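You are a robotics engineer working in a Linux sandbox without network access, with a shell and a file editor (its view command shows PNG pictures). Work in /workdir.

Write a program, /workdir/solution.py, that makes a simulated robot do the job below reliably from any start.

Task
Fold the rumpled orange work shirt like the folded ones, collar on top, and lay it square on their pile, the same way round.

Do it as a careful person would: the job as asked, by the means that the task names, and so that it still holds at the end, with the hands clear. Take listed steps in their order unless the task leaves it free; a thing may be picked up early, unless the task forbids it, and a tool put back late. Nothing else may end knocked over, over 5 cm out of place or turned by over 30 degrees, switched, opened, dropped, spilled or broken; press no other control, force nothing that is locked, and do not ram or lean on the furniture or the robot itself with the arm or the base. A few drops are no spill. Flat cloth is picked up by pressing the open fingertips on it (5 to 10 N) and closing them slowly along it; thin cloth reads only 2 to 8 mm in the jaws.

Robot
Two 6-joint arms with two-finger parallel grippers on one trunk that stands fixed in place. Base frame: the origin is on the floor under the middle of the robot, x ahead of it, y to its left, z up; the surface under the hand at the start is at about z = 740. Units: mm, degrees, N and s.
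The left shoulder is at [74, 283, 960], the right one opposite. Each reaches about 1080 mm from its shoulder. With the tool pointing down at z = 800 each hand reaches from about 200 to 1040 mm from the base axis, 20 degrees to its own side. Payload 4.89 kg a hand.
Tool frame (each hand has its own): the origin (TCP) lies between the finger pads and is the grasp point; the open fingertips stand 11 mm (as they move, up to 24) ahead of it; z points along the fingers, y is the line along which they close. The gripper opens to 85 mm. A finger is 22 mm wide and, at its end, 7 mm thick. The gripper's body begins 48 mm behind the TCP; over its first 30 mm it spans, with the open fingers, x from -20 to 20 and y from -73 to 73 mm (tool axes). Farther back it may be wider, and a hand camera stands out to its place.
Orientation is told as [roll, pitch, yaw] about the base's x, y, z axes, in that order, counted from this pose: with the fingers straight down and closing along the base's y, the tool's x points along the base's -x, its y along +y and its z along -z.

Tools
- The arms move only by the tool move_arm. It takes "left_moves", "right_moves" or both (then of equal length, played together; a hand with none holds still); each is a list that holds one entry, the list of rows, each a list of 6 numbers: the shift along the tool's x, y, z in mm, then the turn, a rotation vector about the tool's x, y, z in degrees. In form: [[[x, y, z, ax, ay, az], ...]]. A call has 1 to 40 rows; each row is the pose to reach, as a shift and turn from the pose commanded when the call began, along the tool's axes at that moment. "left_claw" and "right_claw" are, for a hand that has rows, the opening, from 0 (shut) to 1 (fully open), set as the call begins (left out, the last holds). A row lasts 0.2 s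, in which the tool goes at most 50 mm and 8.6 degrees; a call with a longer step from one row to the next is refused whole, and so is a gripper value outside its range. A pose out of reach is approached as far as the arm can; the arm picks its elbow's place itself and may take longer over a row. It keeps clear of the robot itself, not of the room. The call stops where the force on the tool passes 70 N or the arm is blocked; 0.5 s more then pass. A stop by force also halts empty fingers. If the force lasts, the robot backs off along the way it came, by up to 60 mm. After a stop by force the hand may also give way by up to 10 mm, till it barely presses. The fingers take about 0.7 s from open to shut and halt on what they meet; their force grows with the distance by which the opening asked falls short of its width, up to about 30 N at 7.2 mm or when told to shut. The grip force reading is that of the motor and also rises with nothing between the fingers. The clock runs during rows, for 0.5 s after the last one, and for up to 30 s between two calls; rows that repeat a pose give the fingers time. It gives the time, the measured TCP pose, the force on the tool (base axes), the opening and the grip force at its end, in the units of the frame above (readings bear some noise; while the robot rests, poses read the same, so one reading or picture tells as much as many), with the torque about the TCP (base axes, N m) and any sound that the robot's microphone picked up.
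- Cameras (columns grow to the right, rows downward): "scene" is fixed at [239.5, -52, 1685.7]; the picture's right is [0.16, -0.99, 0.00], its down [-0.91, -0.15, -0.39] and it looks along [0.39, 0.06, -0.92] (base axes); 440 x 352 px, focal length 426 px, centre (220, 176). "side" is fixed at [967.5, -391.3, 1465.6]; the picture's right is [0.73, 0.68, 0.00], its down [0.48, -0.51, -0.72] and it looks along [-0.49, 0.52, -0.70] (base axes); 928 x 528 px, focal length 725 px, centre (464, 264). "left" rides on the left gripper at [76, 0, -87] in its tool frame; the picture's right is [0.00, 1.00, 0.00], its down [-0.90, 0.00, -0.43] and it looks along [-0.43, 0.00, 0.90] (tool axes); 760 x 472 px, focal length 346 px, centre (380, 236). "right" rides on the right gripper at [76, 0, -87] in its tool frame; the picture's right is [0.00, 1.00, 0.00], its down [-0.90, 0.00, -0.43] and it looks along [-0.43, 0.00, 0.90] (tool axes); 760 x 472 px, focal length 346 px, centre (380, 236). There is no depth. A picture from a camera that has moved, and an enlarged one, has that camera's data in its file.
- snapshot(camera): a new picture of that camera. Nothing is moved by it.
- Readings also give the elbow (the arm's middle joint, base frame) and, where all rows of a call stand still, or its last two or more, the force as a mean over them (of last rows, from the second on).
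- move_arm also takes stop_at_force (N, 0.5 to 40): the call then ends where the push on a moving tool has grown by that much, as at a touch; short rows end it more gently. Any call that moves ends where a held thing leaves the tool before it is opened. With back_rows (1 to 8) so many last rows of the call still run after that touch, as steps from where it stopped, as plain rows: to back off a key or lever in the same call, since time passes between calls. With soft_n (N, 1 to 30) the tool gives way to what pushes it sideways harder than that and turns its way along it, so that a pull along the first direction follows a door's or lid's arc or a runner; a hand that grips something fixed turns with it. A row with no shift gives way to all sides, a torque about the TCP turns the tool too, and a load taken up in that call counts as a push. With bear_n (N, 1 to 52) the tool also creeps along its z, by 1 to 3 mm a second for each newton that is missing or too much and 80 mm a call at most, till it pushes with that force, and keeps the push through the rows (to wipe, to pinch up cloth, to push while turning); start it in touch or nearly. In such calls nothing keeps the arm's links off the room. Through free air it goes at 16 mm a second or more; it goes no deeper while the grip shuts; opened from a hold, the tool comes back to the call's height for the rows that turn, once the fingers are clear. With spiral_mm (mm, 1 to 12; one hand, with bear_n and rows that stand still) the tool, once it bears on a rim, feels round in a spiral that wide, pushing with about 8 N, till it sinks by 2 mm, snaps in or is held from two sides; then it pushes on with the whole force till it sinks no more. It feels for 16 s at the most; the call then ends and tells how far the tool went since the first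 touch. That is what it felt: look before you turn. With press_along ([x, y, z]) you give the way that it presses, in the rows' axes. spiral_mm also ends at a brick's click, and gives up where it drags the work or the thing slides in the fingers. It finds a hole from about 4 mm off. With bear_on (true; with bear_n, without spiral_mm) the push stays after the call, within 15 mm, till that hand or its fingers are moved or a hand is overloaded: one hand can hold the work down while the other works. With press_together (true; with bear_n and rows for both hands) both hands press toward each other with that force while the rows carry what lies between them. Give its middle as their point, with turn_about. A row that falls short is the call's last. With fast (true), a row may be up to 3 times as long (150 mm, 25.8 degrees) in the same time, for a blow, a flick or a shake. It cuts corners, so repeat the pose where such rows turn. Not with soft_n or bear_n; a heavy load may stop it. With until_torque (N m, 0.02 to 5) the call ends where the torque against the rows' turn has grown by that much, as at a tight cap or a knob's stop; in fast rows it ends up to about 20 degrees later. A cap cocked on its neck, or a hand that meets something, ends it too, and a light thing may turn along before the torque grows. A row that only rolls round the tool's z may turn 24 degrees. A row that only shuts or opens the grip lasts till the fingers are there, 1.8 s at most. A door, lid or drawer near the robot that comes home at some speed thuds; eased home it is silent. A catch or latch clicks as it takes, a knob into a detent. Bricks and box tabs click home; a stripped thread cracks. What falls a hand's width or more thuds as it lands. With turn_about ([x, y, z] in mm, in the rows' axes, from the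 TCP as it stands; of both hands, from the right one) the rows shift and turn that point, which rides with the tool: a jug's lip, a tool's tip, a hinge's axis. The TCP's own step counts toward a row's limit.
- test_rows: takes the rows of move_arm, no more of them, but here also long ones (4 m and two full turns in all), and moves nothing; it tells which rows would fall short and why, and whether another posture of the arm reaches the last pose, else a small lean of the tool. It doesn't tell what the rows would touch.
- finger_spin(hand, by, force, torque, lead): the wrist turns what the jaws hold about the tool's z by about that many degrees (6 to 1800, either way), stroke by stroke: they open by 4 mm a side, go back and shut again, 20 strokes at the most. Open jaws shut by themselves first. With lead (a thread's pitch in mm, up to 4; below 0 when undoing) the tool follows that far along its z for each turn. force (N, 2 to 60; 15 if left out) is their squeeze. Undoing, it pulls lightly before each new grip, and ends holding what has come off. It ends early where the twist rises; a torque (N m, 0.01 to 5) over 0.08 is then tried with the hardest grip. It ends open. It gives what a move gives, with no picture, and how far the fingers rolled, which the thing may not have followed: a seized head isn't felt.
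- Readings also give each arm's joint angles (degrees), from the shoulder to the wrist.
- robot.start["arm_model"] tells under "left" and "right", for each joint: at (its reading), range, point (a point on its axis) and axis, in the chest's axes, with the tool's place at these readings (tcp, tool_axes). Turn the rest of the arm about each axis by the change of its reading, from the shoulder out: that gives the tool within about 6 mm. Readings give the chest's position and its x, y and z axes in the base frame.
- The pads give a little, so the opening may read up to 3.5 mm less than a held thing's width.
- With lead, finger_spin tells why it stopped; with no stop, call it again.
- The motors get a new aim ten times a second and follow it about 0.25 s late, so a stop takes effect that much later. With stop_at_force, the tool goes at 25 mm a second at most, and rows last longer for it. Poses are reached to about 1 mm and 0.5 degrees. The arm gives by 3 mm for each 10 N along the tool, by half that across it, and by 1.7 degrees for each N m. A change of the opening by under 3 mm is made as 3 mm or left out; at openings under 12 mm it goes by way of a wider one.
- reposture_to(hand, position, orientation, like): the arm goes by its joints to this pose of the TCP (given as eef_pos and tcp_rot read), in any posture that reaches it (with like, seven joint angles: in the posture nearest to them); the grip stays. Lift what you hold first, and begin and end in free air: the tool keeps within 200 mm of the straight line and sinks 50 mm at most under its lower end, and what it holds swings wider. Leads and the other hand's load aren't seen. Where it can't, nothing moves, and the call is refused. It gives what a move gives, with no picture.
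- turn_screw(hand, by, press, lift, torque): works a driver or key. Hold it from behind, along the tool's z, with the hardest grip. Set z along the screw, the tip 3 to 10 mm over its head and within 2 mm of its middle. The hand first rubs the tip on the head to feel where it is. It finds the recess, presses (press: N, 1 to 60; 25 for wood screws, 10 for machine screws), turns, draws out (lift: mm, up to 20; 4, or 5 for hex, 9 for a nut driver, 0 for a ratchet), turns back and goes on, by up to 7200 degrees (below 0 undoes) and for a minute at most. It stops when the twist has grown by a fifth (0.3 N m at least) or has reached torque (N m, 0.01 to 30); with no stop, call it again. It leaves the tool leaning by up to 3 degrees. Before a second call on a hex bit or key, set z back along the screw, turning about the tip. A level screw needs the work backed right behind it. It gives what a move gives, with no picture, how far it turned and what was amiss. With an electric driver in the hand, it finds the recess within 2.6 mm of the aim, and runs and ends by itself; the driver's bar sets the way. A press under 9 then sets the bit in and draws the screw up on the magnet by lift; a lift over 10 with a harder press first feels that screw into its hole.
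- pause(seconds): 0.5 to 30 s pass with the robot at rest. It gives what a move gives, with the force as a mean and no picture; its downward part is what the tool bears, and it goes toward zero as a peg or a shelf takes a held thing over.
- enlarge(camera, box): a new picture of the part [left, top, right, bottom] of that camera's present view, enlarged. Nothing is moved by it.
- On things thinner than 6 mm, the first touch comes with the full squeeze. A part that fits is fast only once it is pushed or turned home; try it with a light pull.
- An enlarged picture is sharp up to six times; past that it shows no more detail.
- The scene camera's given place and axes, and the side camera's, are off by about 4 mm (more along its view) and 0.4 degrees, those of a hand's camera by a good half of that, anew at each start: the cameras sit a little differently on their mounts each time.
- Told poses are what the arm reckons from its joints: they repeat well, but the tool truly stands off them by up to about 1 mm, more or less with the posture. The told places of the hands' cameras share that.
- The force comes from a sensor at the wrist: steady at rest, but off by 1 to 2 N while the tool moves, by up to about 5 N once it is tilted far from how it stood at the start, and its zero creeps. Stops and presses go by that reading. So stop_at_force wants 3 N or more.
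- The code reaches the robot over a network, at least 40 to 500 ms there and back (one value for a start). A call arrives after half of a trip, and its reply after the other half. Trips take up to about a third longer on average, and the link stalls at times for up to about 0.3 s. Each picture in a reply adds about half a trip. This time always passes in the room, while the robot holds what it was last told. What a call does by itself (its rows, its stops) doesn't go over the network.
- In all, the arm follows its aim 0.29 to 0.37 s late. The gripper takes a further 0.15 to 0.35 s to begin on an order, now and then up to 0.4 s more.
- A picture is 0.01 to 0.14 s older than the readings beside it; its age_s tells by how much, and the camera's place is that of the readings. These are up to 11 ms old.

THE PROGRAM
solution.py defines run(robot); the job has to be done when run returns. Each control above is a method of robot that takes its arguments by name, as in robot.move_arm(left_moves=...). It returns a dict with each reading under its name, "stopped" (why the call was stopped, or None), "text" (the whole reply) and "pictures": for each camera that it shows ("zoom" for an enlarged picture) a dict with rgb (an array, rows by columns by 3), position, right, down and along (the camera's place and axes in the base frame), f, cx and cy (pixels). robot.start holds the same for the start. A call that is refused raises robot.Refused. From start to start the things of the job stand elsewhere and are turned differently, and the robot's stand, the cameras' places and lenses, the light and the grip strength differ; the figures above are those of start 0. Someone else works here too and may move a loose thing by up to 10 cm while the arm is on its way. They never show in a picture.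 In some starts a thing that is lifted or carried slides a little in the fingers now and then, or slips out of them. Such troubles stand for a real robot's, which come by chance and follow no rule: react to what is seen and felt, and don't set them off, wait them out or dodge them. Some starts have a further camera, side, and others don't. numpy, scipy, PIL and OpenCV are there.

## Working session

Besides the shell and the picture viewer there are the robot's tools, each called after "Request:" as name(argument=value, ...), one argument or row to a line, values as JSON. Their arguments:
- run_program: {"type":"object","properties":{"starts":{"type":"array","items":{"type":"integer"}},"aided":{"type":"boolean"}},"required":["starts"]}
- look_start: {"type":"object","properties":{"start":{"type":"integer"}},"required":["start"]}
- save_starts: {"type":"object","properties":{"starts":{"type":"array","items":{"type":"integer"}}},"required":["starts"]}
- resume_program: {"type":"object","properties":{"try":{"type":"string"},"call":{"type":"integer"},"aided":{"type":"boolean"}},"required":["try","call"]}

Start 0 reads:
time_s: 0.0
left_eef_pos: [625.8, 342.8, 1012.2]
left_tcp_rot: [0.0, 0.0, -0.1]
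left_wrist_force: [0.0, 0.0, 0.0]
left_ft_torque: [0.0, 0.0, 0.0]
left_opening: 85.1
left_finger_force: 0.0
left_joint angles: [-5.8, 11.2, 0.0, 97.0, 108.2, 90.0, -5.9]
left_elbow: [142.8, 421.0, 1376.9]
right_eef_pos: [669.1, -291.9, 1020.5]
right_tcp_rot: [0.0, 0.0, -0.1]
right_wrist_force: [0.0, 0.0, 0.0]
right_ft_torque: [0.0, 0.0, 0.0]
right_opening: 85.1
right_finger_force: 0.0
right_joint angles: [-0.5, 17.8, 0.0, 87.4, 105.1, 90.0, -0.5]
right_elbow: [190.0, -414.1, 1364.8]
chest position: [0.0, -0.0, 960.0]
chest axes: [[1.0, -0.0004, 0.0], [0.0004, 1.0, 0.0], [0.0, 0.0, 1.0]]
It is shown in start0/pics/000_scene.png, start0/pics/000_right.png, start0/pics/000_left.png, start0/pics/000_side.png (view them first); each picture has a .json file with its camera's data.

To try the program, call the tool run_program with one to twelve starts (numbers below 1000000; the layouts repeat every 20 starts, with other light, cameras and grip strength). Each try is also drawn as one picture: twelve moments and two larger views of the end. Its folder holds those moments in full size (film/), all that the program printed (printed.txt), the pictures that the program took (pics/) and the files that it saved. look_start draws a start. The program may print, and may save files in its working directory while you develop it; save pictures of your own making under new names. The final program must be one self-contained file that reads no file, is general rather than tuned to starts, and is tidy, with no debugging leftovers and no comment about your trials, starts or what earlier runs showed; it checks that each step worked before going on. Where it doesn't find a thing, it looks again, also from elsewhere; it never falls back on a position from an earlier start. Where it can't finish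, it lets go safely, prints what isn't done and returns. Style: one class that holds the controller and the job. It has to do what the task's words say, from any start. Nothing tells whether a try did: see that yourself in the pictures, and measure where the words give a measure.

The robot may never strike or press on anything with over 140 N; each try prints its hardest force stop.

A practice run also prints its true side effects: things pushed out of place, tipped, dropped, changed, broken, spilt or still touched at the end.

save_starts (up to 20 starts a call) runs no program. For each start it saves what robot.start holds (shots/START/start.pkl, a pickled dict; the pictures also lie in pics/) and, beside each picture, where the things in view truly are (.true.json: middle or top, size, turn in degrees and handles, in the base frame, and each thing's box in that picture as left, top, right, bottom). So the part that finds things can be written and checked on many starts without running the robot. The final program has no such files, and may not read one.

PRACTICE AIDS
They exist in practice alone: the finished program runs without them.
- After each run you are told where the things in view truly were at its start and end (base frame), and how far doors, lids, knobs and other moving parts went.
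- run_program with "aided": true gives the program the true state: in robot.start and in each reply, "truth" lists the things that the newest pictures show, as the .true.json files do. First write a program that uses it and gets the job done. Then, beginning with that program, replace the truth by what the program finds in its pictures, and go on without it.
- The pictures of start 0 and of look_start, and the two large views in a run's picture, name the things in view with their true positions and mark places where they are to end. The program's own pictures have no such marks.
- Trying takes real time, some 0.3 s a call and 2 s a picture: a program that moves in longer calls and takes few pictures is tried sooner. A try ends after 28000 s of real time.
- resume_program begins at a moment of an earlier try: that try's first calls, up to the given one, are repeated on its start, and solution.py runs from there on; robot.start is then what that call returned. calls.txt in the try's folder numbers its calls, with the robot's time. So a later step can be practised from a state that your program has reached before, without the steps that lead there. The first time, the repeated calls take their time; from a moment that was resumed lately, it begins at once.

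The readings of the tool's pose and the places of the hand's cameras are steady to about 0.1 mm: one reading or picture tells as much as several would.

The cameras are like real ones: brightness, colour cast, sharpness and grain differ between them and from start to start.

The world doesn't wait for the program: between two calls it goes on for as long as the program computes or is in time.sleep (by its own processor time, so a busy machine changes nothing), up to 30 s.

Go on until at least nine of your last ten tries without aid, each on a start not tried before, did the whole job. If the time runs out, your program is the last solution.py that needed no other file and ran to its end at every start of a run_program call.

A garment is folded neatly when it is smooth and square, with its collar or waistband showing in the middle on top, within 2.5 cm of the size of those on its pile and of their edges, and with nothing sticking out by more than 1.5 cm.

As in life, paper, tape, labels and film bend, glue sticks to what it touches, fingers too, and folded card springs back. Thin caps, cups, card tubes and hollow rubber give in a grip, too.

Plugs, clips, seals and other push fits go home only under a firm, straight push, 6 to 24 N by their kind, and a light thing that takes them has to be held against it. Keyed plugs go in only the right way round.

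```bash
cd /workdir; ls -laR . | head -50; for f in start0/pics/*.json; do echo $f; cat $f; echo; done; nproc; free -g; python3 -c "import cv2, scipy, numpy; print(cv2.__version__, scipy.__version__, numpy.__version__)"
```

```text
.:
total 16
drwxr-xr-x  4 agent agent 4096 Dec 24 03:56 .
drwxr-xr-x 22 root  root  4096 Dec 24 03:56 ..
drwxr-xr-x  2 agent agent 4096 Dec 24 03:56 pics
drwxr-xr-x  3 agent agent 4096 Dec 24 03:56 start0

./pics:
total 8
drwxr-xr-x 2 agent agent 4096 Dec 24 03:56 .
drwxr-xr-x 4 agent agent 4096 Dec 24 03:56 ..

./start0:
total 12
drwxr-xr-x 3 agent agent 4096 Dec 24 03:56 .
drwxr-xr-x 4 agent agent 4096 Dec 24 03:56 ..
drwxr-xr-x 2 agent agent 4096 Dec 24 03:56 pics

./start0/pics:
total 1824
drwxr-xr-x 2 agent agent   4096 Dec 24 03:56 .
drwxr-xr-x 3 agent agent   4096 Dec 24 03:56 ..
-rw-r--r-- 1 agent agent    194 Jan  1  1970 000_left.json
-rw-r--r-- 1 agent agent 449900 Jan  1  1970 000_left.png
-rw-r--r-- 1 agent agent    189 Jan  1  1970 000_right.json
-rw-r--r-- 1 agent agent 533417 Jan  1  1970 000_right.png
-rw-r--r-- 1 agent agent    196 Jan  1  1970 000_scene.json
-rw-r--r-- 1 agent agent 232830 Jan  1  1970 000_scene.png
-rw-r--r-- 1 agent agent    196 Jan  1  1970 000_side.json
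-rw-r--r-- 1 agent agent 618791 Jan  1  1970 000_side.png
start0/pics/000_left.json
{"position": [549.6, 342.0, 1099.3], "right": [0.0012, 1.0, -0.0001], "down": [0.9031, -0.001, 0.4294], "along": [0.4294, -0.0007, -0.9031], "f": 346.5, "cx": 380.0, "cy": 236.0, "age_s": 0.041}
start0/pics/000_right.json
{"position": [594.2, -291.7, 1107.8], "right": [0.0015, 1.0, 0.0008], "down": [0.903, -0.0017, 0.4296], "along": [0.4296, 0.0, -0.903], "f": 346.5, "cx": 380.0, "cy": 236.0, "age_s": 0.023}
start0/pics/000_scene.json
{"position": [239.5, -52.0, 1685.7], "right": [0.1596, -0.9872, 0.0], "down": [-0.9076, -0.1468, -0.3933], "along": [0.3882, 0.0628, -0.9194], "f": 426.1, "cx": 220.0, "cy": 176.0, "age_s": 0.022}
start0/pics/000_side.json
{"position": [967.5, -391.3, 1465.6], "right": [0.7289, 0.6847, 0.0], "down": [0.4783, -0.5091, -0.7156], "along": [-0.4899, 0.5215, -0.6986], "f": 725.3, "cx": 464.0, "cy": 264.0, "age_s": 0.026}
2
               total        used        free      shared  buff/cache   available
Mem:               3           0           3           0           0           3
Swap:              0           0           0
4.12.0 1.16.1 2.3.5
```

View /workdir/start0/pics/000_scene.png

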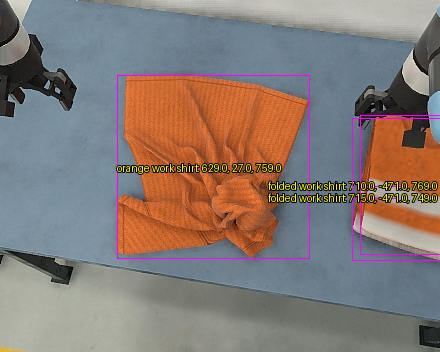

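View /workdir/start0/pics/000_right.png

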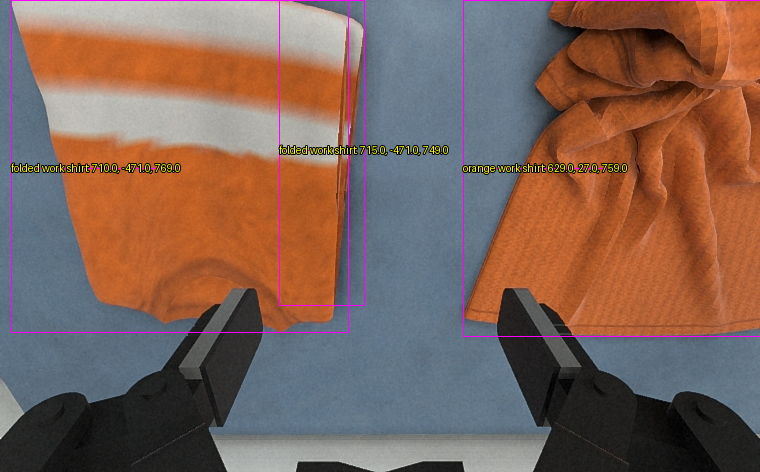

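View /workdir/start0/pics/000_left.png

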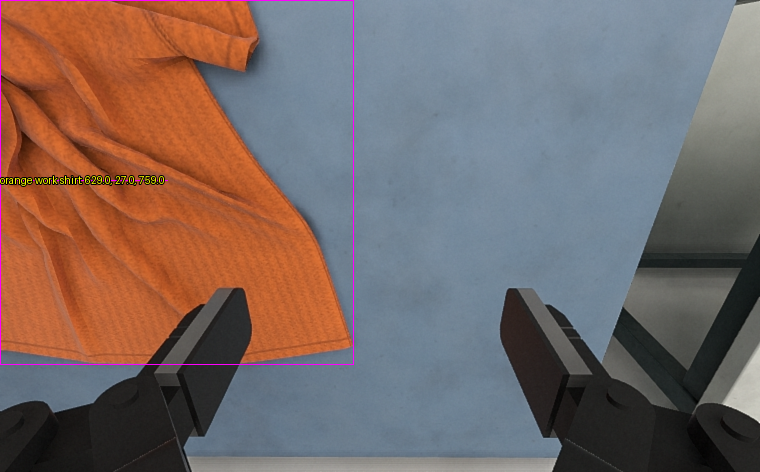

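View /workdir/start0/pics/000_side.png

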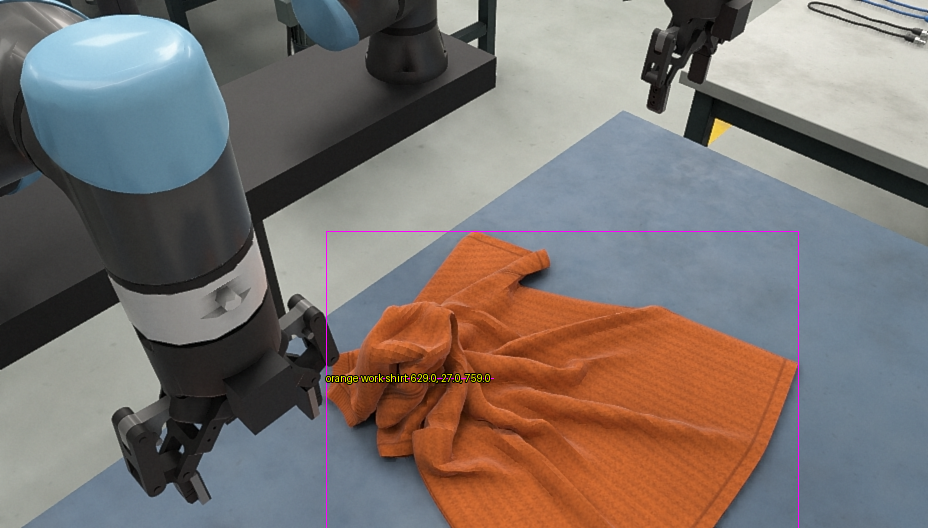

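Request:
save_starts(
  starts=[0,1,2,3,4,5,6,7,8,9,10,11,12,13,14,15,16,17,18,19],
)

```text
shots/0: start.pkl, pics/000_scene.true.json, pics/000_right.true.json, pics/000_left.true.json, pics/000_side.true.json
shots/1: start.pkl, pics/000_scene.true.json, pics/000_right.true.json, pics/000_left.true.json, pics/000_side.true.json
shots/2: start.pkl, pics/000_scene.true.json, pics/000_right.true.json, pics/000_left.true.json, pics/000_side.true.json
shots/3: start.pkl, pics/000_scene.true.json, pics/000_right.true.json, pics/000_left.true.json, pics/000_side.true.json
shots/4: start.pkl, pics/000_scene.true.json, pics/000_right.true.json, pics/000_left.true.json, pics/000_side.true.json
shots/5: start.pkl, pics/000_scene.true.json, pics/000_right.true.json, pics/000_left.true.json, pics/000_side.true.json
shots/6: start.pkl, pics/000_scene.true.json, pics/000_right.true.json, pics/000_left.true.json, pics/000_side.true.json
shots/7: start.pkl, pics/000_scene.true.json, pics/000_right.true.json, pics/000_left.true.json, pics/000_side.true.json
shots/8: start.pkl, pics/000_scene.true.json, pics/000_right.true.json, pics/000_left.true.json, pics/000_side.true.json
shots/9: start.pkl, pics/000_scene.true.json, pics/000_right.true.json, pics/000_left.true.json, pics/000_side.true.json
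shots/10: start.pkl, pics/000_scene.true.json, pics/000_right.true.json, pics/000_left.true.json, pics/000_side.true.json
shots/11: start.pkl, pics/000_scene.true.json, pics/000_right.true.json, pics/000_left.true.json, pics/000_side.true.json
shots/12: start.pkl, pics/000_scene.true.json, pics/000_right.true.json, pics/000_left.true.json, pics/000_side.true.json
shots/13: start.pkl, pics/000_scene.true.json, pics/000_right.true.json, pics/000_left.true.json, pics/000_side.true.json
shots/14: start.pkl, pics/000_scene.true.json, pics/000_right.true.json, pics/000_left.true.json, pics/000_side.true.json
shots/15: start.pkl, pics/000_scene.true.json, pics/000_right.true.json, pics/000_left.true.json, pics/000_side.true.json
shots/16: start.pkl, pics/000_scene.true.json, pics/000_right.true.json, pics/000_left.true.json, pics/000_side.true.json
shots/17: start.pkl, pics/000_scene.true.json, pics/000_right.true.json, pics/000_left.true.json, pics/000_side.true.json
shots/18: start.pkl, pics/000_scene.true.json, pics/000_right.true.json, pics/000_left.true.json, pics/000_side.true.json
shots/19: start.pkl, pics/000_scene.true.json, pics/000_right.true.json, pics/000_left.true.json, pics/000_side.true.json
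```

```bash
cd /workdir; ls shots/0 shots/0/pics; cat shots/0/pics/000_scene.true.json; echo; python3 -c "
import pickle
d=pickle.load(open('shots/0/start.pkl','rb'))
for k,v in d.items():
    if k=='pictures':
        for c,p in v.items(): print(c,{a:(b if a!='rgb' else b.shape) for a,b in p.items()})
    else: print(k,':',v)
"
cat > mont.py <<'E'
import pickle,cv2,numpy as np
ims=[]
for s in range(20):
    d=pickle.load(open(f'shots/{s}/start.pkl','rb'))
    print(s,{c:(p['rgb'].shape[:2],round(p['f']),np.round(p['position']).tolist()) for c,p in d['pictures'].items() if c in('scene','side')}, d['pictures']['left']['rgb'].shape, d['pictures']['left']['f'])
    im=cv2.resize(d['pictures']['scene']['rgb'][...,::-1],(440,352)).copy()
    cv2.putText(im,str(s),(5,25),0,0.9,(0,255,255),2)
    ims.append(im)
cv2.imwrite('m.png',np.vstack([np.hstack(ims[i:i+4]) for i in range(0,20,4)]))
E
python3 mont.py
```

```text
shots/0:
pics
start.pkl

shots/0/pics:
000_left.json
000_left.png
000_left.true.json
000_right.json
000_right.png
000_right.true.json
000_scene.json
000_scene.png
000_scene.true.json
000_side.json
000_side.png
000_side.true.json
{"time_s": 0.0, "things": [{"name": "orange work shirt", "centre": [629.0, 27.0, 759.0], "corners": [[491.0, -128.0, 742.0], [886.0, -183.0, 742.0], [885.0, 308.0, 742.0], [420.0, 208.0, 742.0]], "top_z": 852.0, "own_corners": [[885.0, 308.0, 742.0], [886.0, -183.0, 742.0], [582.0, -128.0, 741.0], [421.0, 181.0, 741.0]], "lies_open": 0.52, "neck": [500.0, -132.0, 747.0], "box": [117, 75, 309, 258]}, {"name": "folded work shirt", "centre": [710.0, -471.0, 769.0], "size": [286.0, 372.0, 20.0], "yaw": -97.0, "tilt": 0, "foot_top_z": [760.0, 779.0], "box": [360, 115, 440, 254]}, {"name": "folded work shirt", "centre": [715.0, -471.0, 749.0],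 "size": [286.0, 372.0, 20.0], "yaw": -99.0, "tilt": 0, "foot_top_z": [736.0, 762.0], "box": [352, 118, 440, 260]}]}
stopped : None
text : time_s: 0.0
left_eef_pos: [625.8, 342.8, 1012.2]
left_tcp_rot: [0.0, 0.0, -0.1]
left_wrist_force: [0.0, 0.0, 0.0]
left_ft_torque: [0.0, 0.0, 0.0]
left_opening: 85.1
left_finger_force: 0.0
left_joint angles: [-5.8, 11.2, 0.0, 97.0, 108.2, 90.0, -5.9]
left_elbow: [142.8, 421.0, 1376.9]
right_eef_pos: [669.1, -291.9, 1020.5]
right_tcp_rot: [0.0, 0.0, -0.1]
right_wrist_force: [0.0, 0.0, 0.0]
right_ft_torque: [0.0, 0.0, 0.0]
right_opening: 85.1
right_finger_force: 0.0
right_joint angles: [-0.5, 17.8, 0.0, 87.4, 105.1, 90.0, -0.5]
right_elbow: [190.0, -414.1, 1364.8]
chest position: [0.0, -0.0, 960.0]
chest axes: [[1.0, -0.0004, 0.0], [0.0004, 1.0, 0.0], [0.0, 0.0, 1.0]]
time_s : 0.0
left_eef_pos : [625.8, 342.8, 1012.2]
left_tcp_rot : [0.0, 0.0, -0.1]
left_wrist_force : [0.0, 0.0, 0.0]
left_ft_torque : [0.0, 0.0, 0.0]
left_opening : 85.1
left_finger_force : 0.0
left_joint angles : [-5.8, 11.2, 0.0, 97.0, 108.2, 90.0, -5.9]
left_elbow : [142.8, 421.0, 1376.9]
right_eef_pos : [669.1, -291.9, 1020.5]
right_tcp_rot : [0.0, 0.0, -0.1]
right_wrist_force : [0.0, 0.0, 0.0]
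right_ft_torque : [0.0, 0.0, 0.0]
right_opening : 85.1
right_finger_force : 0.0
right_joint angles : [-0.5, 17.8, 0.0, 87.4, 105.1, 90.0, -0.5]
right_elbow : [190.0, -414.1, 1364.8]
chest position : [0.0, -0.0, 960.0]
chest axes : [[1.0, -0.0004, 0.0], [0.0004, 1.0, 0.0], [0.0, 0.0, 1.0]]
scene {'position': array([ 239.5,  -52. , 1685.7]), 'right': array([ 0.1596, -0.9872,  0.    ]), 'down': array([-0.9076, -0.1468, -0.3933]), 'along': array([ 0.3882,  0.0628, -0.9194]), 'f': 426.1, 'cx': 220.0, 'cy': 176.0, 'age_s': 0.022, 'rgb': (352, 440, 3)}
right {'position': array([ 594.2, -291.7, 1107.8]), 'right': array([1.5e-03, 1.0e+00, 8.0e-04]), 'down': array([ 0.903 , -0.0017,  0.4296]), 'along': array([ 0.4296,  0.    , -0.903 ]), 'f': 346.5, 'cx': 380.0, 'cy': 236.0, 'age_s': 0.023, 'rgb': (472, 760, 3)}
left {'position': array([ 549.6,  342. , 1099.3]), 'right': array([ 1.2e-03,  1.0e+00, -1.0e-04]), 'down': array([ 0.9031, -0.001 ,  0.4294]), 'along': array([ 4.294e-01, -7.000e-04, -9.031e-01]), 'f': 346.5, 'cx': 380.0, 'cy': 236.0, 'age_s': 0.041, 'rgb': (472, 760, 3)}
side {'position': array([ 967.5, -391.3, 1465.6]), 'right': array([0.7289, 0.6847, 0.    ]), 'down': array([ 0.4783, -0.5091, -0.7156]), 'along': array([-0.4899,  0.5215, -0.6986]), 'f': 725.3, 'cx': 464.0, 'cy': 264.0, 'age_s': 0.026, 'rgb': (528, 928, 3)}
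arm_model : {'left': {'at': [-5.84, 11.22, 0.0, 97.01, 108.21, 89.96, -5.87], 'range': [[-170.0, 170.0], [-95.0, 112.0], [0.0, 0.0], [2.0, 164.0], [-66.0, 273.0], [-170.0, 170.0], [-175.0, 175.0]], 'point': [[60.0, 420.0, 0.0], [74.1, 282.7, 0.0], [74.1, 282.7, 0.0], [142.9, 421.5, 416.9], [513.3, 459.4, 294.3], [526.3, 333.0, 294.3], [625.7, 343.1, 194.2]], 'axis': [[0.0, 0.0, -1.0], [-0.1018, 0.9948, 0.0], [0.0, 0.0, 0.0], [-0.1018, 0.9948, 0.0], [0.1018, -0.9948, 0.0], [0.9948, 0.1018, -0.0003], [0.0002, 0.0007, 1.0]], 'slides': [False, False, False, False, False, False, False], 'tcp': [625.7, 343.0, 52.2], 'tool_axes': [[-1.0, 0.0005, 0.0002], [0.0005, 1.0, -0.0007], [-0.0002, -0.0007, -1.0]]}, 'right': {'at': [-0.53, 17.76, 0.0, 87.36, 105.11, 89.99, -0.5], 'range': [[-170.0, 170.0], [-95.0, 112.0], [0.0, 0.0], [2.0, 164.0], [-66.0, 273.0], [-170.0, 170.0], [-175.0, 175.0]], 'point': [[60.0, -420.0, 0.0], [61.3, -282.0, 0.0], [61.3, -282.0, 0.0], [189.7, -414.2, 404.7], [568.1, -417.7, 302.5], [569.3, -290.7, 302.5], [669.3, -291.6, 202.5]], 'axis': [[0.0, 0.0, 1.0], [0.0092, 1.0, 0.0], [0.0, 0.0, 0.0], [0.0092, 1.0, 0.0], [-0.0092, -1.0, 0.0], [-1.0, 0.0092, 0.0002], [-0.0002, 0.0002, -1.0]], 'slides': [False, False, False, False, False, False, False], 'tcp': [669.2, -291.6, 60.4], 'tool_axes': [[-1.0, 0.0006, 0.0002], [0.0006, 1.0, 0.0002], [-0.0002, 0.0002, -1.0]]}}
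0 {'scene': ((352, 440), 426, [240.0, -52.0, 1686.0]), 'side': ((528, 928), 725, [968.0, -391.0, 1466.0])} (472, 760, 3) 346.5
1 {'scene': ((352, 440), 484, [344.0, -137.0, 1644.0]), 'side': ((528, 928), 725, [974.0, -191.0, 1472.0])} (472, 760, 3) 346.5
2 {'scene': ((352, 440), 484, [738.0, 82.0, 1710.0]), 'side': ((528, 928), 725, [993.0, 656.0, 1827.0])} (472, 760, 3) 346.5
3 {'scene': ((352, 440), 484, [589.0, 129.0, 1685.0]), 'side': ((528, 928), 725, [1065.0, -180.0, 1435.0])} (472, 760, 3) 346.5
4 {'scene': ((352, 440), 428, [797.0, -87.0, 1657.0]), 'side': ((528, 928), 725, [1013.0, 445.0, 1364.0])} (472, 760, 3) 346.5
5 {'scene': ((352, 440), 484, [164.0, 85.0, 1670.0]), 'side': ((528, 928), 725, [326.0, -500.0, 1553.0])} (472, 760, 3) 346.5
6 {'scene': ((352, 440), 356, [369.0, 55.0, 1764.0]), 'side': ((528, 928), 725, [172.0, -630.0, 1356.0])} (472, 760, 3) 346.5
7 {'scene': ((352, 440), 484, [530.0, -11.0, 1670.0]), 'side': ((528, 928), 725, [1005.0, -348.0, 1428.0])} (472, 760, 3) 346.5
8 {'scene': ((352, 440), 412, [259.0, 180.0, 1723.0]), 'side': ((528, 928), 725, [920.0, 371.0, 1602.0])} (472, 760, 3) 346.5
9 {'scene': ((352, 440), 358, [282.0, -42.0, 1709.0]), 'side': ((528, 928), 725, [181.0, 565.0, 1324.0])} (472, 760, 3) 346.5
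10 {'scene': ((352, 440), 365, [373.0, -28.0, 1742.0]), 'side': ((528, 928), 725, [936.0, 482.0, 1428.0])} (472, 760, 3) 346.5
11 {'scene': ((352, 440), 394, [311.0, 212.0, 1700.0]), 'side': ((528, 928), 725, [930.0, 718.0, 1358.0])} (472, 760, 3) 346.5
12 {'scene': ((352, 440), 484, [203.0, 54.0, 1600.0]), 'side': ((528, 928), 725, [960.0, 227.0, 1414.0])} (472, 760, 3) 346.5
13 {'scene': ((352, 440), 423, [427.0, 69.0, 1673.0]), 'side': ((528, 928), 725, [901.0, -370.0, 1432.0])} (472, 760, 3) 346.5
14 {'scene': ((352, 440), 484, [491.0, 27.0, 1678.0]), 'side': ((528, 928), 725, [882.0, -543.0, 1726.0])} (472, 760, 3) 346.5
15 {'scene': ((352, 440), 461, [352.0, -164.0, 1732.0]), 'side': ((528, 928), 725, [254.0, 418.0, 1542.0])} (472, 760, 3) 346.5
16 {'scene': ((352, 440), 484, [730.0, -94.0, 1583.0]), 'side': ((528, 928), 725, [931.0, 480.0, 1716.0])} (472, 760, 3) 346.5
17 {'scene': ((352, 440), 434, [249.0, 7.0, 1636.0]), 'side': ((528, 928), 725, [988.0, -40.0, 1512.0])} (472, 760, 3) 346.5
18 {'scene': ((352, 440), 341, [263.0, 128.0, 1713.0]), 'side': ((528, 928), 725, [143.0, 818.0, 1383.0])} (472, 760, 3) 346.5
19 {'scene': ((352, 440), 484, [332.0, -205.0, 1680.0]), 'side': ((528, 928), 725, [1079.0, -229.0, 1530.0])} (472, 760, 3) 346.5
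```

View /workdir/m.png

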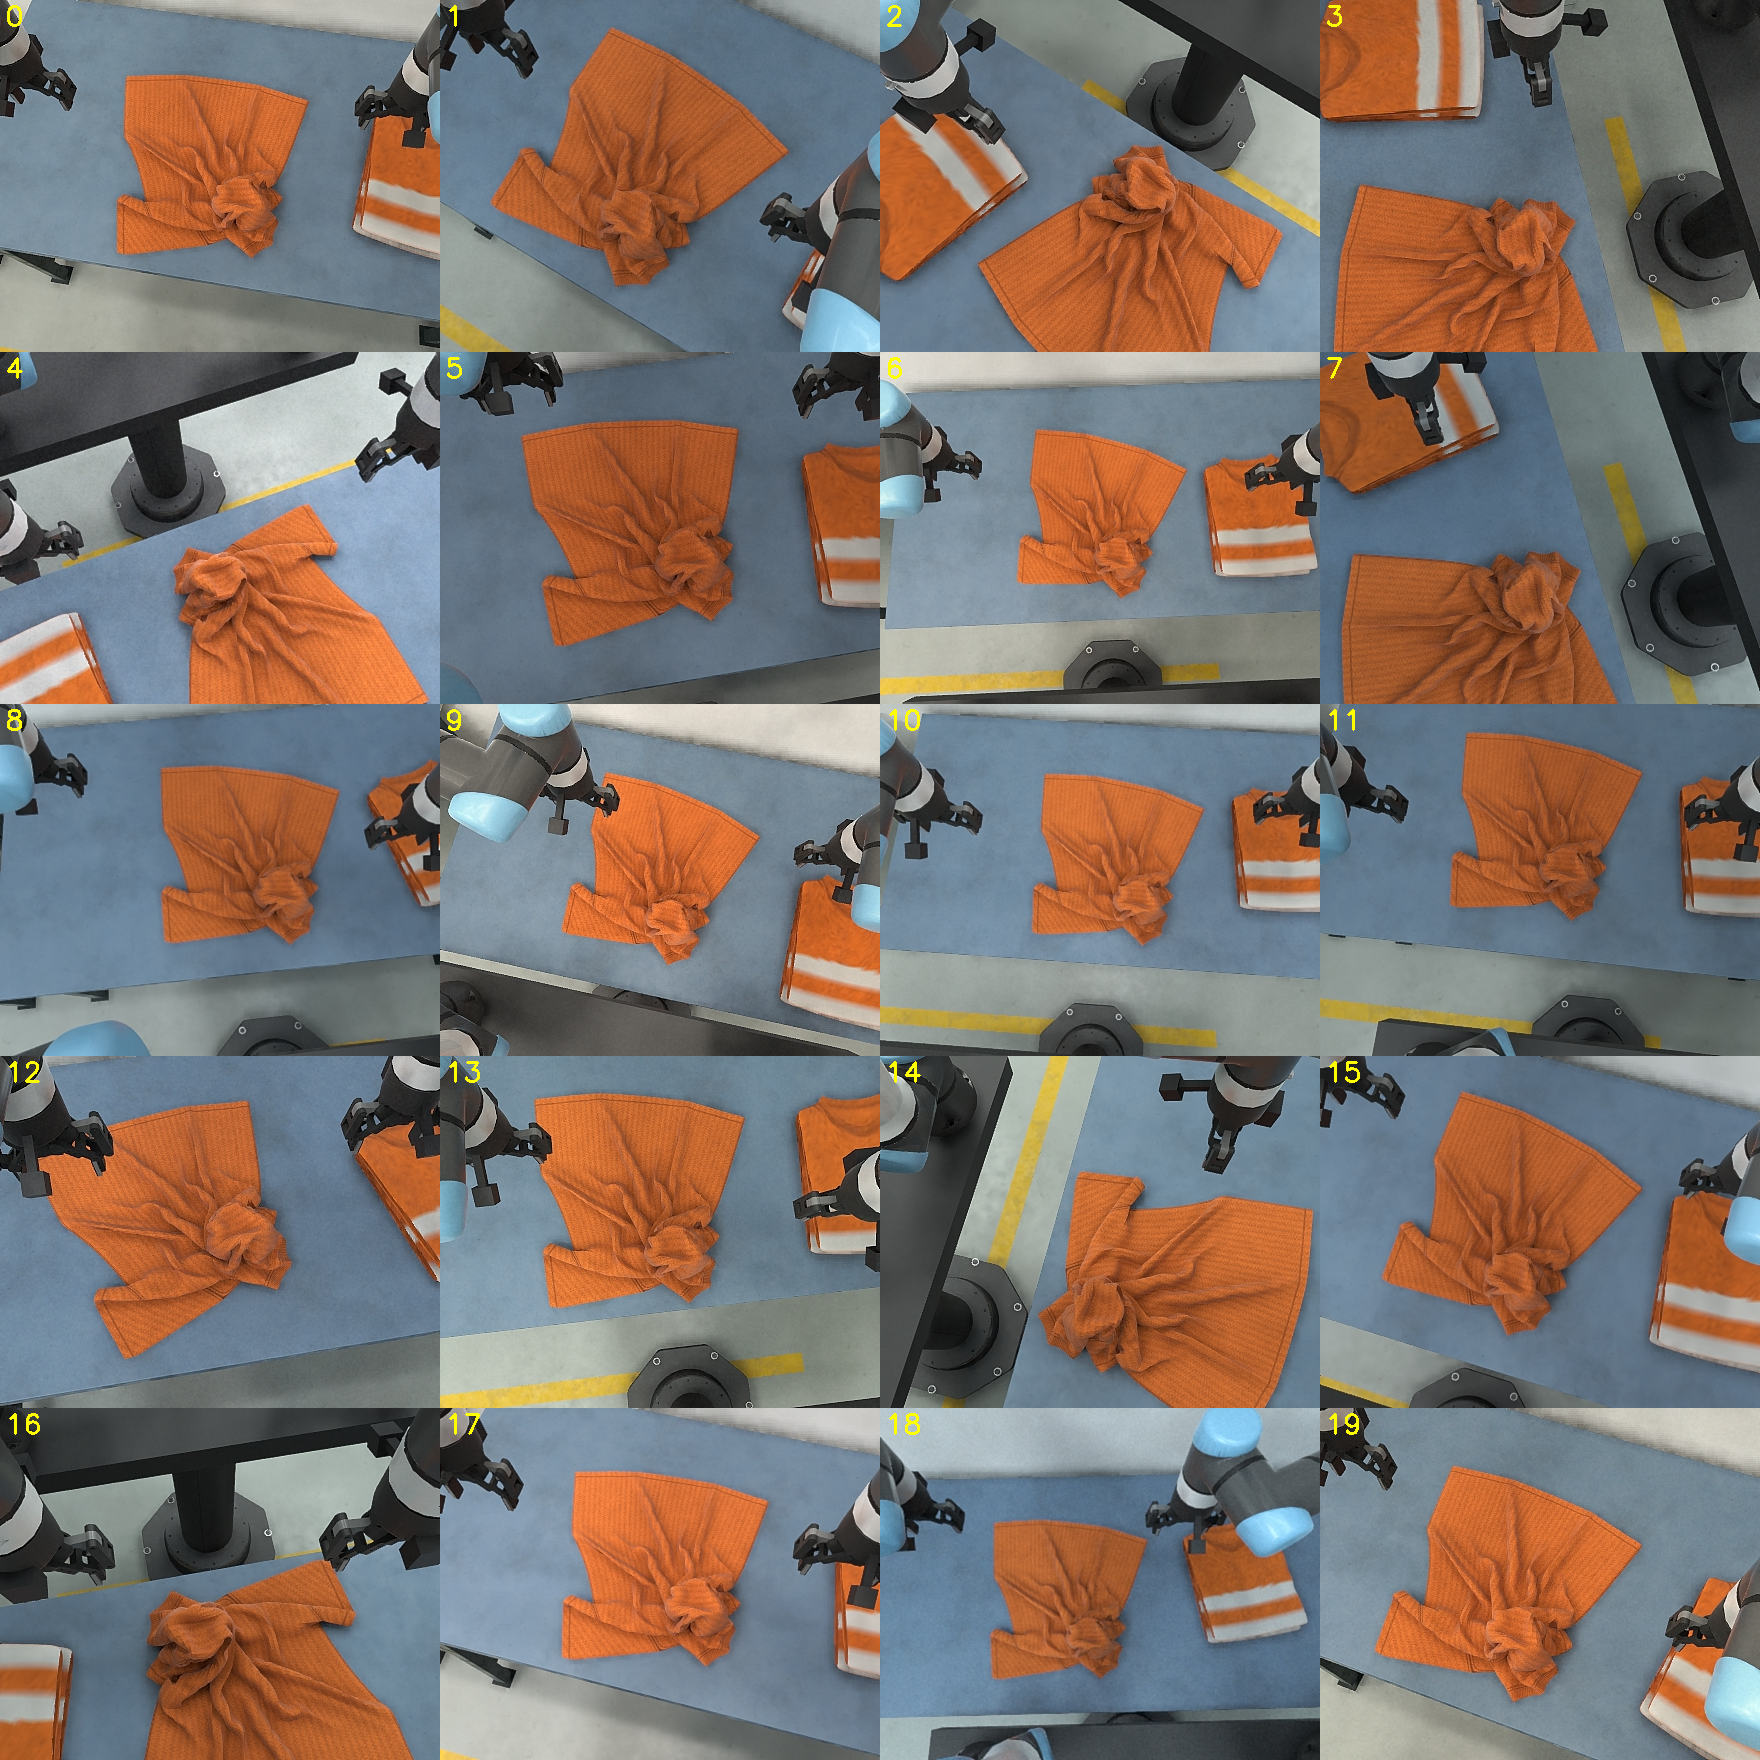

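```bash
cd /workdir; cat > top.py <<'E'
import pickle,cv2,numpy as np,json
def rect(p,z=742,res=4.,x0=1200,x1=150,y0=950,y1=-950):
    xs=np.arange(x0,x1,-res);ys=np.arange(y0,y1,-res)
    X,Y=np.meshgrid(xs,ys,indexing='ij')
    P=np.stack([X,Y,np.full_like(X,z)],-1)-p['position']
    d=P@p['along'];u=p['cx']+p['f']*(P@p['right'])/d;v=p['cy']+p['f']*(P@p['down'])/d
    u[d<=0]=-9
    return cv2.remap(p['rgb'][...,::-1].copy(),(u-.5).astype('f4'),(v-.5).astype('f4'),cv2.INTER_LINEAR)
if __name__=='__main__':
    ims=[]
    for s in range(20):
        d=pickle.load(open(f'shots/{s}/start.pkl','rb'))
        T={}
        for c in d['pictures']:
            for t in json.load(open(f'shots/{s}/pics/000_{c}.true.json'))['things']:
                T[(t['name'],tuple(t['centre']))]=t
        print(s,d['left_eef_pos'],d['right_eef_pos'],d['left_tcp_rot'],d['chest position'])
        for t in T.values(): print('   ',{k:v for k,v in t.items() if k not in('box','corners','name')})
        out=None
        for c in ['side','left','right','scene']:
            im=rect(d['pictures'][c])
            if out is None: out=im
            else:
                m=im.sum(-1)>0; out[m]=im[m]
        cv2.putText(out,str(s),(5,25),0,0.9,(0,255,255),2)
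        ims.append(out)
    cv2.imwrite('m.png',np.vstack([np.hstack(ims[i:i+4]) for i in range(0,20,4)]))
E
python3 top.py
```

```text
0 [625.8, 342.8, 1012.2] [669.1, -291.9, 1020.5] [0.0, 0.0, -0.1] [0.0, -0.0, 960.0]
    {'centre': [629.0, 27.0, 759.0], 'top_z': 852.0, 'own_corners': [[885.0, 308.0, 742.0], [886.0, -183.0, 742.0], [582.0, -128.0, 741.0], [421.0, 181.0, 741.0]], 'lies_open': 0.52, 'neck': [500.0, -132.0, 747.0]}
    {'centre': [710.0, -471.0, 769.0], 'size': [286.0, 372.0, 20.0], 'yaw': -97.0, 'tilt': 0, 'foot_top_z': [760.0, 779.0]}
    {'centre': [715.0, -471.0, 749.0], 'size': [286.0, 372.0, 20.0], 'yaw': -99.0, 'tilt': 0, 'foot_top_z': [736.0, 762.0]}
1 [605.2, 292.9, 1018.5] [550.6, -236.3, 1062.9] [0.0, 0.0, 0.0] [-0.1, -0.1, 959.9]
    {'centre': [612.0, 82.0, 759.0], 'top_z': 853.0, 'own_corners': [[912.0, 316.0, 742.0], [831.0, -168.0, 742.0], [540.0, -63.0, 741.0], [433.0, 269.0, 741.0]], 'lies_open': 0.52, 'neck': [459.0, -54.0, 747.0]}
    {'centre': [700.0, -436.0, 769.0], 'size': [286.0, 372.0, 20.0], 'yaw': -92.0, 'tilt': 0, 'foot_top_z': [760.0, 779.0]}
    {'centre': [705.0, -435.0, 749.0], 'size': [286.0, 372.0, 20.0], 'yaw': -94.0, 'tilt': 0, 'foot_top_z': [736.0, 762.0]}
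2 [537.6, 395.4, 996.4] [640.7, -203.5, 1087.5] [0.0, 0.0, 0.0] [-0.0, 0.1, 960.0]
    {'centre': [598.0, 104.0, 759.0], 'top_z': 852.0, 'own_corners': [[903.0, 332.0, 742.0], [812.0, -150.0, 742.0], [524.0, -40.0, 741.0], [423.0, 294.0, 741.0]], 'lies_open': 0.52, 'neck': [442.0, -29.0, 747.0]}
    {'centre': [750.0, -348.0, 769.0], 'size': [286.0, 372.0, 20.0], 'yaw': -104.0, 'tilt': 0, 'foot_top_z': [760.0, 779.0]}
    {'centre': [753.0, -340.0, 749.0], 'size': [286.0, 372.0, 20.0], 'yaw': -107.0, 'tilt': 0, 'foot_top_z': [736.0, 762.0]}
3 [596.9, 328.4, 1079.8] [522.1, -204.4, 1050.7] [0.0, 0.0, 0.0] [-0.0, -0.0, 960.1]
    {'centre': [665.0, 62.0, 759.0], 'top_z': 852.0, 'own_corners': [[965.0, 296.0, 742.0], [884.0, -188.0, 742.0], [593.0, -83.0, 741.0], [486.0, 249.0, 741.0]], 'lies_open': 0.52, 'neck': [512.0, -74.0, 747.0]}
    {'centre': [774.0, -449.0, 769.0], 'size': [286.0, 372.0, 20.0], 'yaw': -98.0, 'tilt': 0, 'foot_top_z': [760.0, 779.0]}
4 [594.3, 278.7, 1082.5] [524.6, -277.5, 1011.5] [0.0, 0.0, 0.0] [-0.2, -0.1, 960.1]
    {'centre': [682.0, 51.0, 759.0], 'top_z': 852.0, 'own_corners': [[970.0, 299.0, 742.0], [912.0, -188.0, 742.0], [617.0, -97.0, 741.0], [494.0, 229.0, 741.0]], 'lies_open': 0.52, 'neck': [535.0, -92.0, 747.0]}
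    {'centre': [737.0, -434.0, 769.0], 'size': [286.0, 372.0, 20.0], 'yaw': -83.0, 'tilt': 0, 'foot_top_z': [760.0, 779.0]}
    {'centre': [740.0, -422.0, 749.0], 'size': [286.0, 372.0, 20.0], 'yaw': -85.0, 'tilt': 0, 'foot_top_z': [736.0, 762.0]}
5 [656.6, 226.1, 1057.6] [588.2, -258.3, 1032.2] [-0.1, 0.0, 0.1] [-0.1, 0.1, 960.0]
    {'centre': [525.0, 53.0, 759.0], 'top_z': 852.0, 'own_corners': [[815.0, 299.0, 742.0], [754.0, -188.0, 742.0], [459.0, -95.0, 741.0], [338.0, 232.0, 741.0]], 'lies_open': 0.52, 'neck': [377.0, -90.0, 747.0]}
    {'centre': [491.0, -420.0, 769.0], 'size': [286.0, 372.0, 20.0], 'yaw': -97.0, 'tilt': 0, 'foot_top_z': [760.0, 779.0]}
    {'centre': [496.0, -421.0, 749.0], 'size': [286.0, 372.0, 20.0], 'yaw': -99.0, 'tilt': 0, 'foot_top_z': [736.0, 762.0]}
6 [675.7, 362.1, 1019.9] [610.1, -323.7, 1061.3] [0.0, 0.0, -0.1] [0.0, 0.1, 960.0]
    {'centre': [597.0, 43.0, 759.0], 'top_z': 852.0, 'own_corners': [[930.0, 227.0, 742.0], [775.0, -238.0, 742.0], [504.0, -89.0, 741.0], [449.0, 255.0, 741.0]], 'lies_open': 0.52, 'neck': [425.0, -68.0, 747.0]}
    {'centre': [628.0, -426.0, 769.0], 'size': [286.0, 372.0, 20.0], 'yaw': -88.0, 'tilt': 0, 'foot_top_z': [760.0, 779.0]}
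    {'centre': [634.0, -420.0, 749.0], 'size': [286.0, 372.0, 20.0], 'yaw': -91.0, 'tilt': 0, 'foot_top_z': [736.0, 762.0]}
7 [536.7, 160.2, 994.8] [604.0, -374.1, 1006.3] [0.0, 0.1, -0.1] [-0.0, 0.1, 960.1]
    {'centre': [607.0, -21.0, 759.0], 'top_z': 852.0, 'own_corners': [[895.0, 228.0, 742.0], [838.0, -260.0, 742.0], [542.0, -169.0, 741.0], [419.0, 157.0, 741.0]], 'lies_open': 0.52, 'neck': [460.0, -164.0, 747.0]}
    {'centre': [702.0, -536.0, 769.0], 'size': [286.0, 372.0, 20.0], 'yaw': -78.0, 'tilt': 0, 'foot_top_z': [760.0, 779.0]}
    {'centre': [704.0, -526.0, 749.0], 'size': [286.0, 372.0, 20.0], 'yaw': -81.0, 'tilt': 0, 'foot_top_z': [736.0, 762.0]}
8 [663.0, 442.9, 1068.3] [531.0, -179.8, 1008.6] [0.0, 0.0, 0.0] [-0.1, -0.0, 960.0]
    {'centre': [592.0, 70.0, 759.0], 'top_z': 852.0, 'own_corners': [[910.0, 278.0, 742.0], [790.0, -198.0, 742.0], [509.0, -69.0, 741.0], [429.0, 270.0, 741.0]], 'lies_open': 0.52, 'neck': [428.0, -53.0, 746.0]}
    {'centre': [656.0, -427.0, 769.0], 'size': [286.0, 372.0, 20.0], 'yaw': -75.0, 'tilt': 0, 'foot_top_z': [760.0, 779.0]}
    {'centre': [657.0, -420.0, 749.0], 'size': [286.0, 372.0, 20.0], 'yaw': -78.0, 'tilt': 0, 'foot_top_z': [736.0, 762.0]}
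9 [537.2, 160.4, 1067.5] [538.3, -334.4, 992.1] [0.0, -0.1, 0.1] [-0.2, -0.0, 960.0]
    {'centre': [469.0, 8.0, 759.0], 'top_z': 852.0, 'own_corners': [[781.0, 226.0, 742.0], [674.0, -253.0, 742.0], [389.0, -133.0, 741.0], [300.0, 204.0, 741.0]], 'lies_open': 0.52, 'neck': [308.0, -119.0, 747.0]}
    {'centre': [417.0, -513.0, 769.0], 'size': [286.0, 372.0, 20.0], 'yaw': -92.0, 'tilt': 0, 'foot_top_z': [760.0, 779.0]}
    {'centre': [423.0, -512.0, 749.0], 'size': [286.0, 372.0, 20.0], 'yaw': -94.0, 'tilt': 0, 'foot_top_z': [736.0, 762.0]}
10 [617.8, 279.5, 1089.9] [703.3, -379.8, 1025.1] [0.0, 0.0, 0.1] [-0.1, -0.0, 960.2]
    {'centre': [636.0, -46.0, 759.0], 'top_z': 852.0, 'own_corners': [[938.0, 186.0, 742.0], [853.0, -297.0, 742.0], [564.0, -190.0, 741.0], [458.0, 142.0, 741.0]], 'lies_open': 0.52, 'neck': [482.0, -180.0, 747.0]}
    {'centre': [751.0, -522.0, 769.0], 'size': [286.0, 372.0, 20.0], 'yaw': -85.0, 'tilt': 0, 'foot_top_z': [760.0, 779.0]}
    {'centre': [754.0, -513.0, 749.0], 'size': [286.0, 372.0, 20.0], 'yaw': -88.0, 'tilt': 0, 'foot_top_z': [736.0, 762.0]}
11 [533.6, 523.3, 1082.6] [593.6, -77.3, 1030.0] [-0.1, 0.0, 0.0] [0.0, -0.1, 959.9]
    {'centre': [621.0, 242.0, 759.0], 'top_z': 852.0, 'own_corners': [[916.0, 482.0, 742.0], [845.0, -3.0, 742.0], [553.0, 95.0, 741.0], [438.0, 424.0, 741.0]], 'lies_open': 0.52, 'neck': [471.0, 102.0, 747.0]}
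    {'centre': [673.0, -249.0, 769.0], 'size': [286.0, 372.0, 20.0], 'yaw': -84.0, 'tilt': 0, 'foot_top_z': [760.0, 779.0]}
    {'centre': [676.0, -240.0, 749.0], 'size': [286.0, 372.0, 20.0], 'yaw': -87.0, 'tilt': 0, 'foot_top_z': [736.0, 762.0]}
12 [568.3, 204.8, 1060.4] [583.1, -254.9, 1001.2] [0.0, -0.2, 0.0] [-0.1, -0.2, 960.1]
    {'centre': [613.0, 48.0, 759.0], 'top_z': 853.0, 'own_corners': [[825.0, 363.0, 742.0], [899.0, -122.0, 742.0], [590.0, -113.0, 741.0], [385.0, 169.0, 741.0]], 'lies_open': 0.52, 'neck': [510.0, -129.0, 747.0]}
    {'centre': [629.0, -480.0, 769.0], 'size': [286.0, 372.0, 20.0], 'yaw': -74.0, 'tilt': 0, 'foot_top_z': [760.0, 779.0]}
    {'centre': [629.0, -474.0, 749.0], 'size': [286.0, 372.0, 20.0], 'yaw': -77.0, 'tilt': 0, 'foot_top_z': [736.0, 762.0]}
13 [656.7, 269.3, 1047.5] [521.2, -205.2, 1056.8] [0.0, 0.0, -0.1] [-0.0, -0.2, 960.0]
    {'centre': [597.0, 82.0, 759.0], 'top_z': 853.0, 'own_corners': [[906.0, 304.0, 742.0], [805.0, -176.0, 742.0], [519.0, -60.0, 741.0], [425.0, 276.0, 741.0]], 'lies_open': 0.52, 'neck': [438.0, -47.0, 746.0]}
    {'centre': [650.0, -423.0, 769.0], 'size': [286.0, 372.0, 20.0], 'yaw': -92.0, 'tilt': 0, 'foot_top_z': [760.0, 779.0]}
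    {'centre': [655.0, -422.0, 749.0], 'size': [286.0, 372.0, 20.0], 'yaw': -94.0, 'tilt': 0, 'foot_top_z': [736.0, 762.0]}
14 [579.6, 362.0, 1027.6] [634.3, -147.8, 989.6] [0.0, 0.0, 0.0] [-0.1, -0.0, 960.0]
    {'centre': [545.0, 156.0, 759.0], 'top_z': 852.0, 'own_corners': [[838.0, 399.0, 742.0], [771.0, -87.0, 742.0], [478.0, 9.0, 741.0], [360.0, 337.0, 741.0]], 'lies_open': 0.52, 'neck': [396.0, 16.0, 747.0]}
    {'centre': [575.0, -339.0, 769.0], 'size': [286.0, 372.0, 20.0], 'yaw': -84.0, 'tilt': 0, 'foot_top_z': [760.0, 779.0]}
    {'centre': [578.0, -329.0, 749.0], 'size': [286.0, 372.0, 20.0], 'yaw': -86.0, 'tilt': 0, 'foot_top_z': [736.0, 762.0]}
15 [645.4, 218.3, 1064.2] [664.3, -367.1, 1022.9] [0.1, 0.1, -0.1] [0.1, 0.2, 960.1]
    {'centre': [562.0, -14.0, 759.0], 'top_z': 852.0, 'own_corners': [[880.0, 195.0, 742.0], [760.0, -281.0, 742.0], [479.0, -154.0, 741.0], [398.0, 186.0, 741.0]], 'lies_open': 0.52, 'neck': [398.0, -138.0, 747.0]}
    {'centre': [622.0, -498.0, 769.0], 'size': [286.0, 372.0, 20.0], 'yaw': -85.0, 'tilt': 0, 'foot_top_z': [760.0, 779.0]}
    {'centre': [626.0, -490.0, 749.0], 'size': [286.0, 372.0, 20.0], 'yaw': -88.0, 'tilt': 0, 'foot_top_z': [736.0, 762.0]}
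16 [546.2, 126.6, 1085.1] [508.3, -236.7, 1075.2] [0.0, 0.0, 0.0] [0.0, -0.2, 960.1]
    {'centre': [603.0, -23.0, 759.0], 'top_z': 853.0, 'own_corners': [[883.0, 234.0, 742.0], [841.0, -254.0, 742.0], [543.0, -173.0, 741.0], [409.0, 149.0, 741.0]], 'lies_open': 0.52, 'neck': [461.0, -170.0, 747.0]}
    {'centre': [645.0, -483.0, 769.0], 'size': [286.0, 372.0, 20.0], 'yaw': -99.0, 'tilt': 0, 'foot_top_z': [760.0, 779.0]}
    {'centre': [649.0, -480.0, 749.0], 'size': [286.0, 372.0, 20.0], 'yaw': -102.0, 'tilt': 0, 'foot_top_z': [736.0, 762.0]}
17 [571.4, 373.9, 1066.5] [577.0, -175.3, 1059.0] [0.0, 0.0, 0.0] [-0.0, -0.0, 960.0]
    {'centre': [641.0, 93.0, 759.0], 'top_z': 852.0, 'own_corners': [[880.0, 388.0, 742.0], [910.0, -101.0, 742.0], [604.0, -65.0, 741.0], [424.0, 234.0, 741.0]], 'lies_open': 0.52, 'neck': [522.0, -74.0, 747.0]}
    {'centre': [723.0, -419.0, 769.0], 'size': [286.0, 372.0, 20.0], 'yaw': -83.0, 'tilt': 0, 'foot_top_z': [760.0, 779.0]}
    {'centre': [726.0, -408.0, 749.0], 'size': [286.0, 372.0, 20.0], 'yaw': -86.0, 'tilt': 0, 'foot_top_z': [736.0, 762.0]}
18 [581.8, 461.5, 1075.0] [559.0, -41.8, 1088.9] [0.1, -0.1, 0.1] [-0.1, -0.0, 959.9]
    {'centre': [466.0, 215.0, 759.0], 'top_z': 852.0, 'own_corners': [[762.0, 454.0, 742.0], [689.0, -31.0, 742.0], [397.0, 69.0, 741.0], [284.0, 399.0, 741.0]], 'lies_open': 0.52, 'neck': [315.0, 77.0, 747.0]}
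    {'centre': [565.0, -294.0, 769.0], 'size': [286.0, 372.0, 20.0], 'yaw': -80.0, 'tilt': 0, 'foot_top_z': [760.0, 779.0]}
    {'centre': [567.0, -281.0, 749.0], 'size': [286.0, 372.0, 20.0], 'yaw': -83.0, 'tilt': 0, 'foot_top_z': [736.0, 762.0]}
19 [721.4, 263.8, 991.2] [588.4, -365.6, 1046.0] [0.1, 0.2, -0.2] [0.0, 0.2, 959.8]
    {'centre': [671.0, -4.0, 759.0], 'top_z': 852.0, 'own_corners': [[960.0, 243.0, 742.0], [901.0, -244.0, 742.0], [606.0, -152.0, 741.0], [483.0, 175.0, 741.0]], 'lies_open': 0.52, 'neck': [524.0, -146.0, 747.0]}
    {'centre': [693.0, -502.0, 769.0], 'size': [286.0, 372.0, 20.0], 'yaw': -101.0, 'tilt': 0, 'foot_top_z': [760.0, 779.0]}
    {'centre': [697.0, -498.0, 749.0], 'size': [286.0, 372.0, 20.0], 'yaw': -103.0, 'tilt': 0, 'foot_top_z': [736.0, 762.0]}
```

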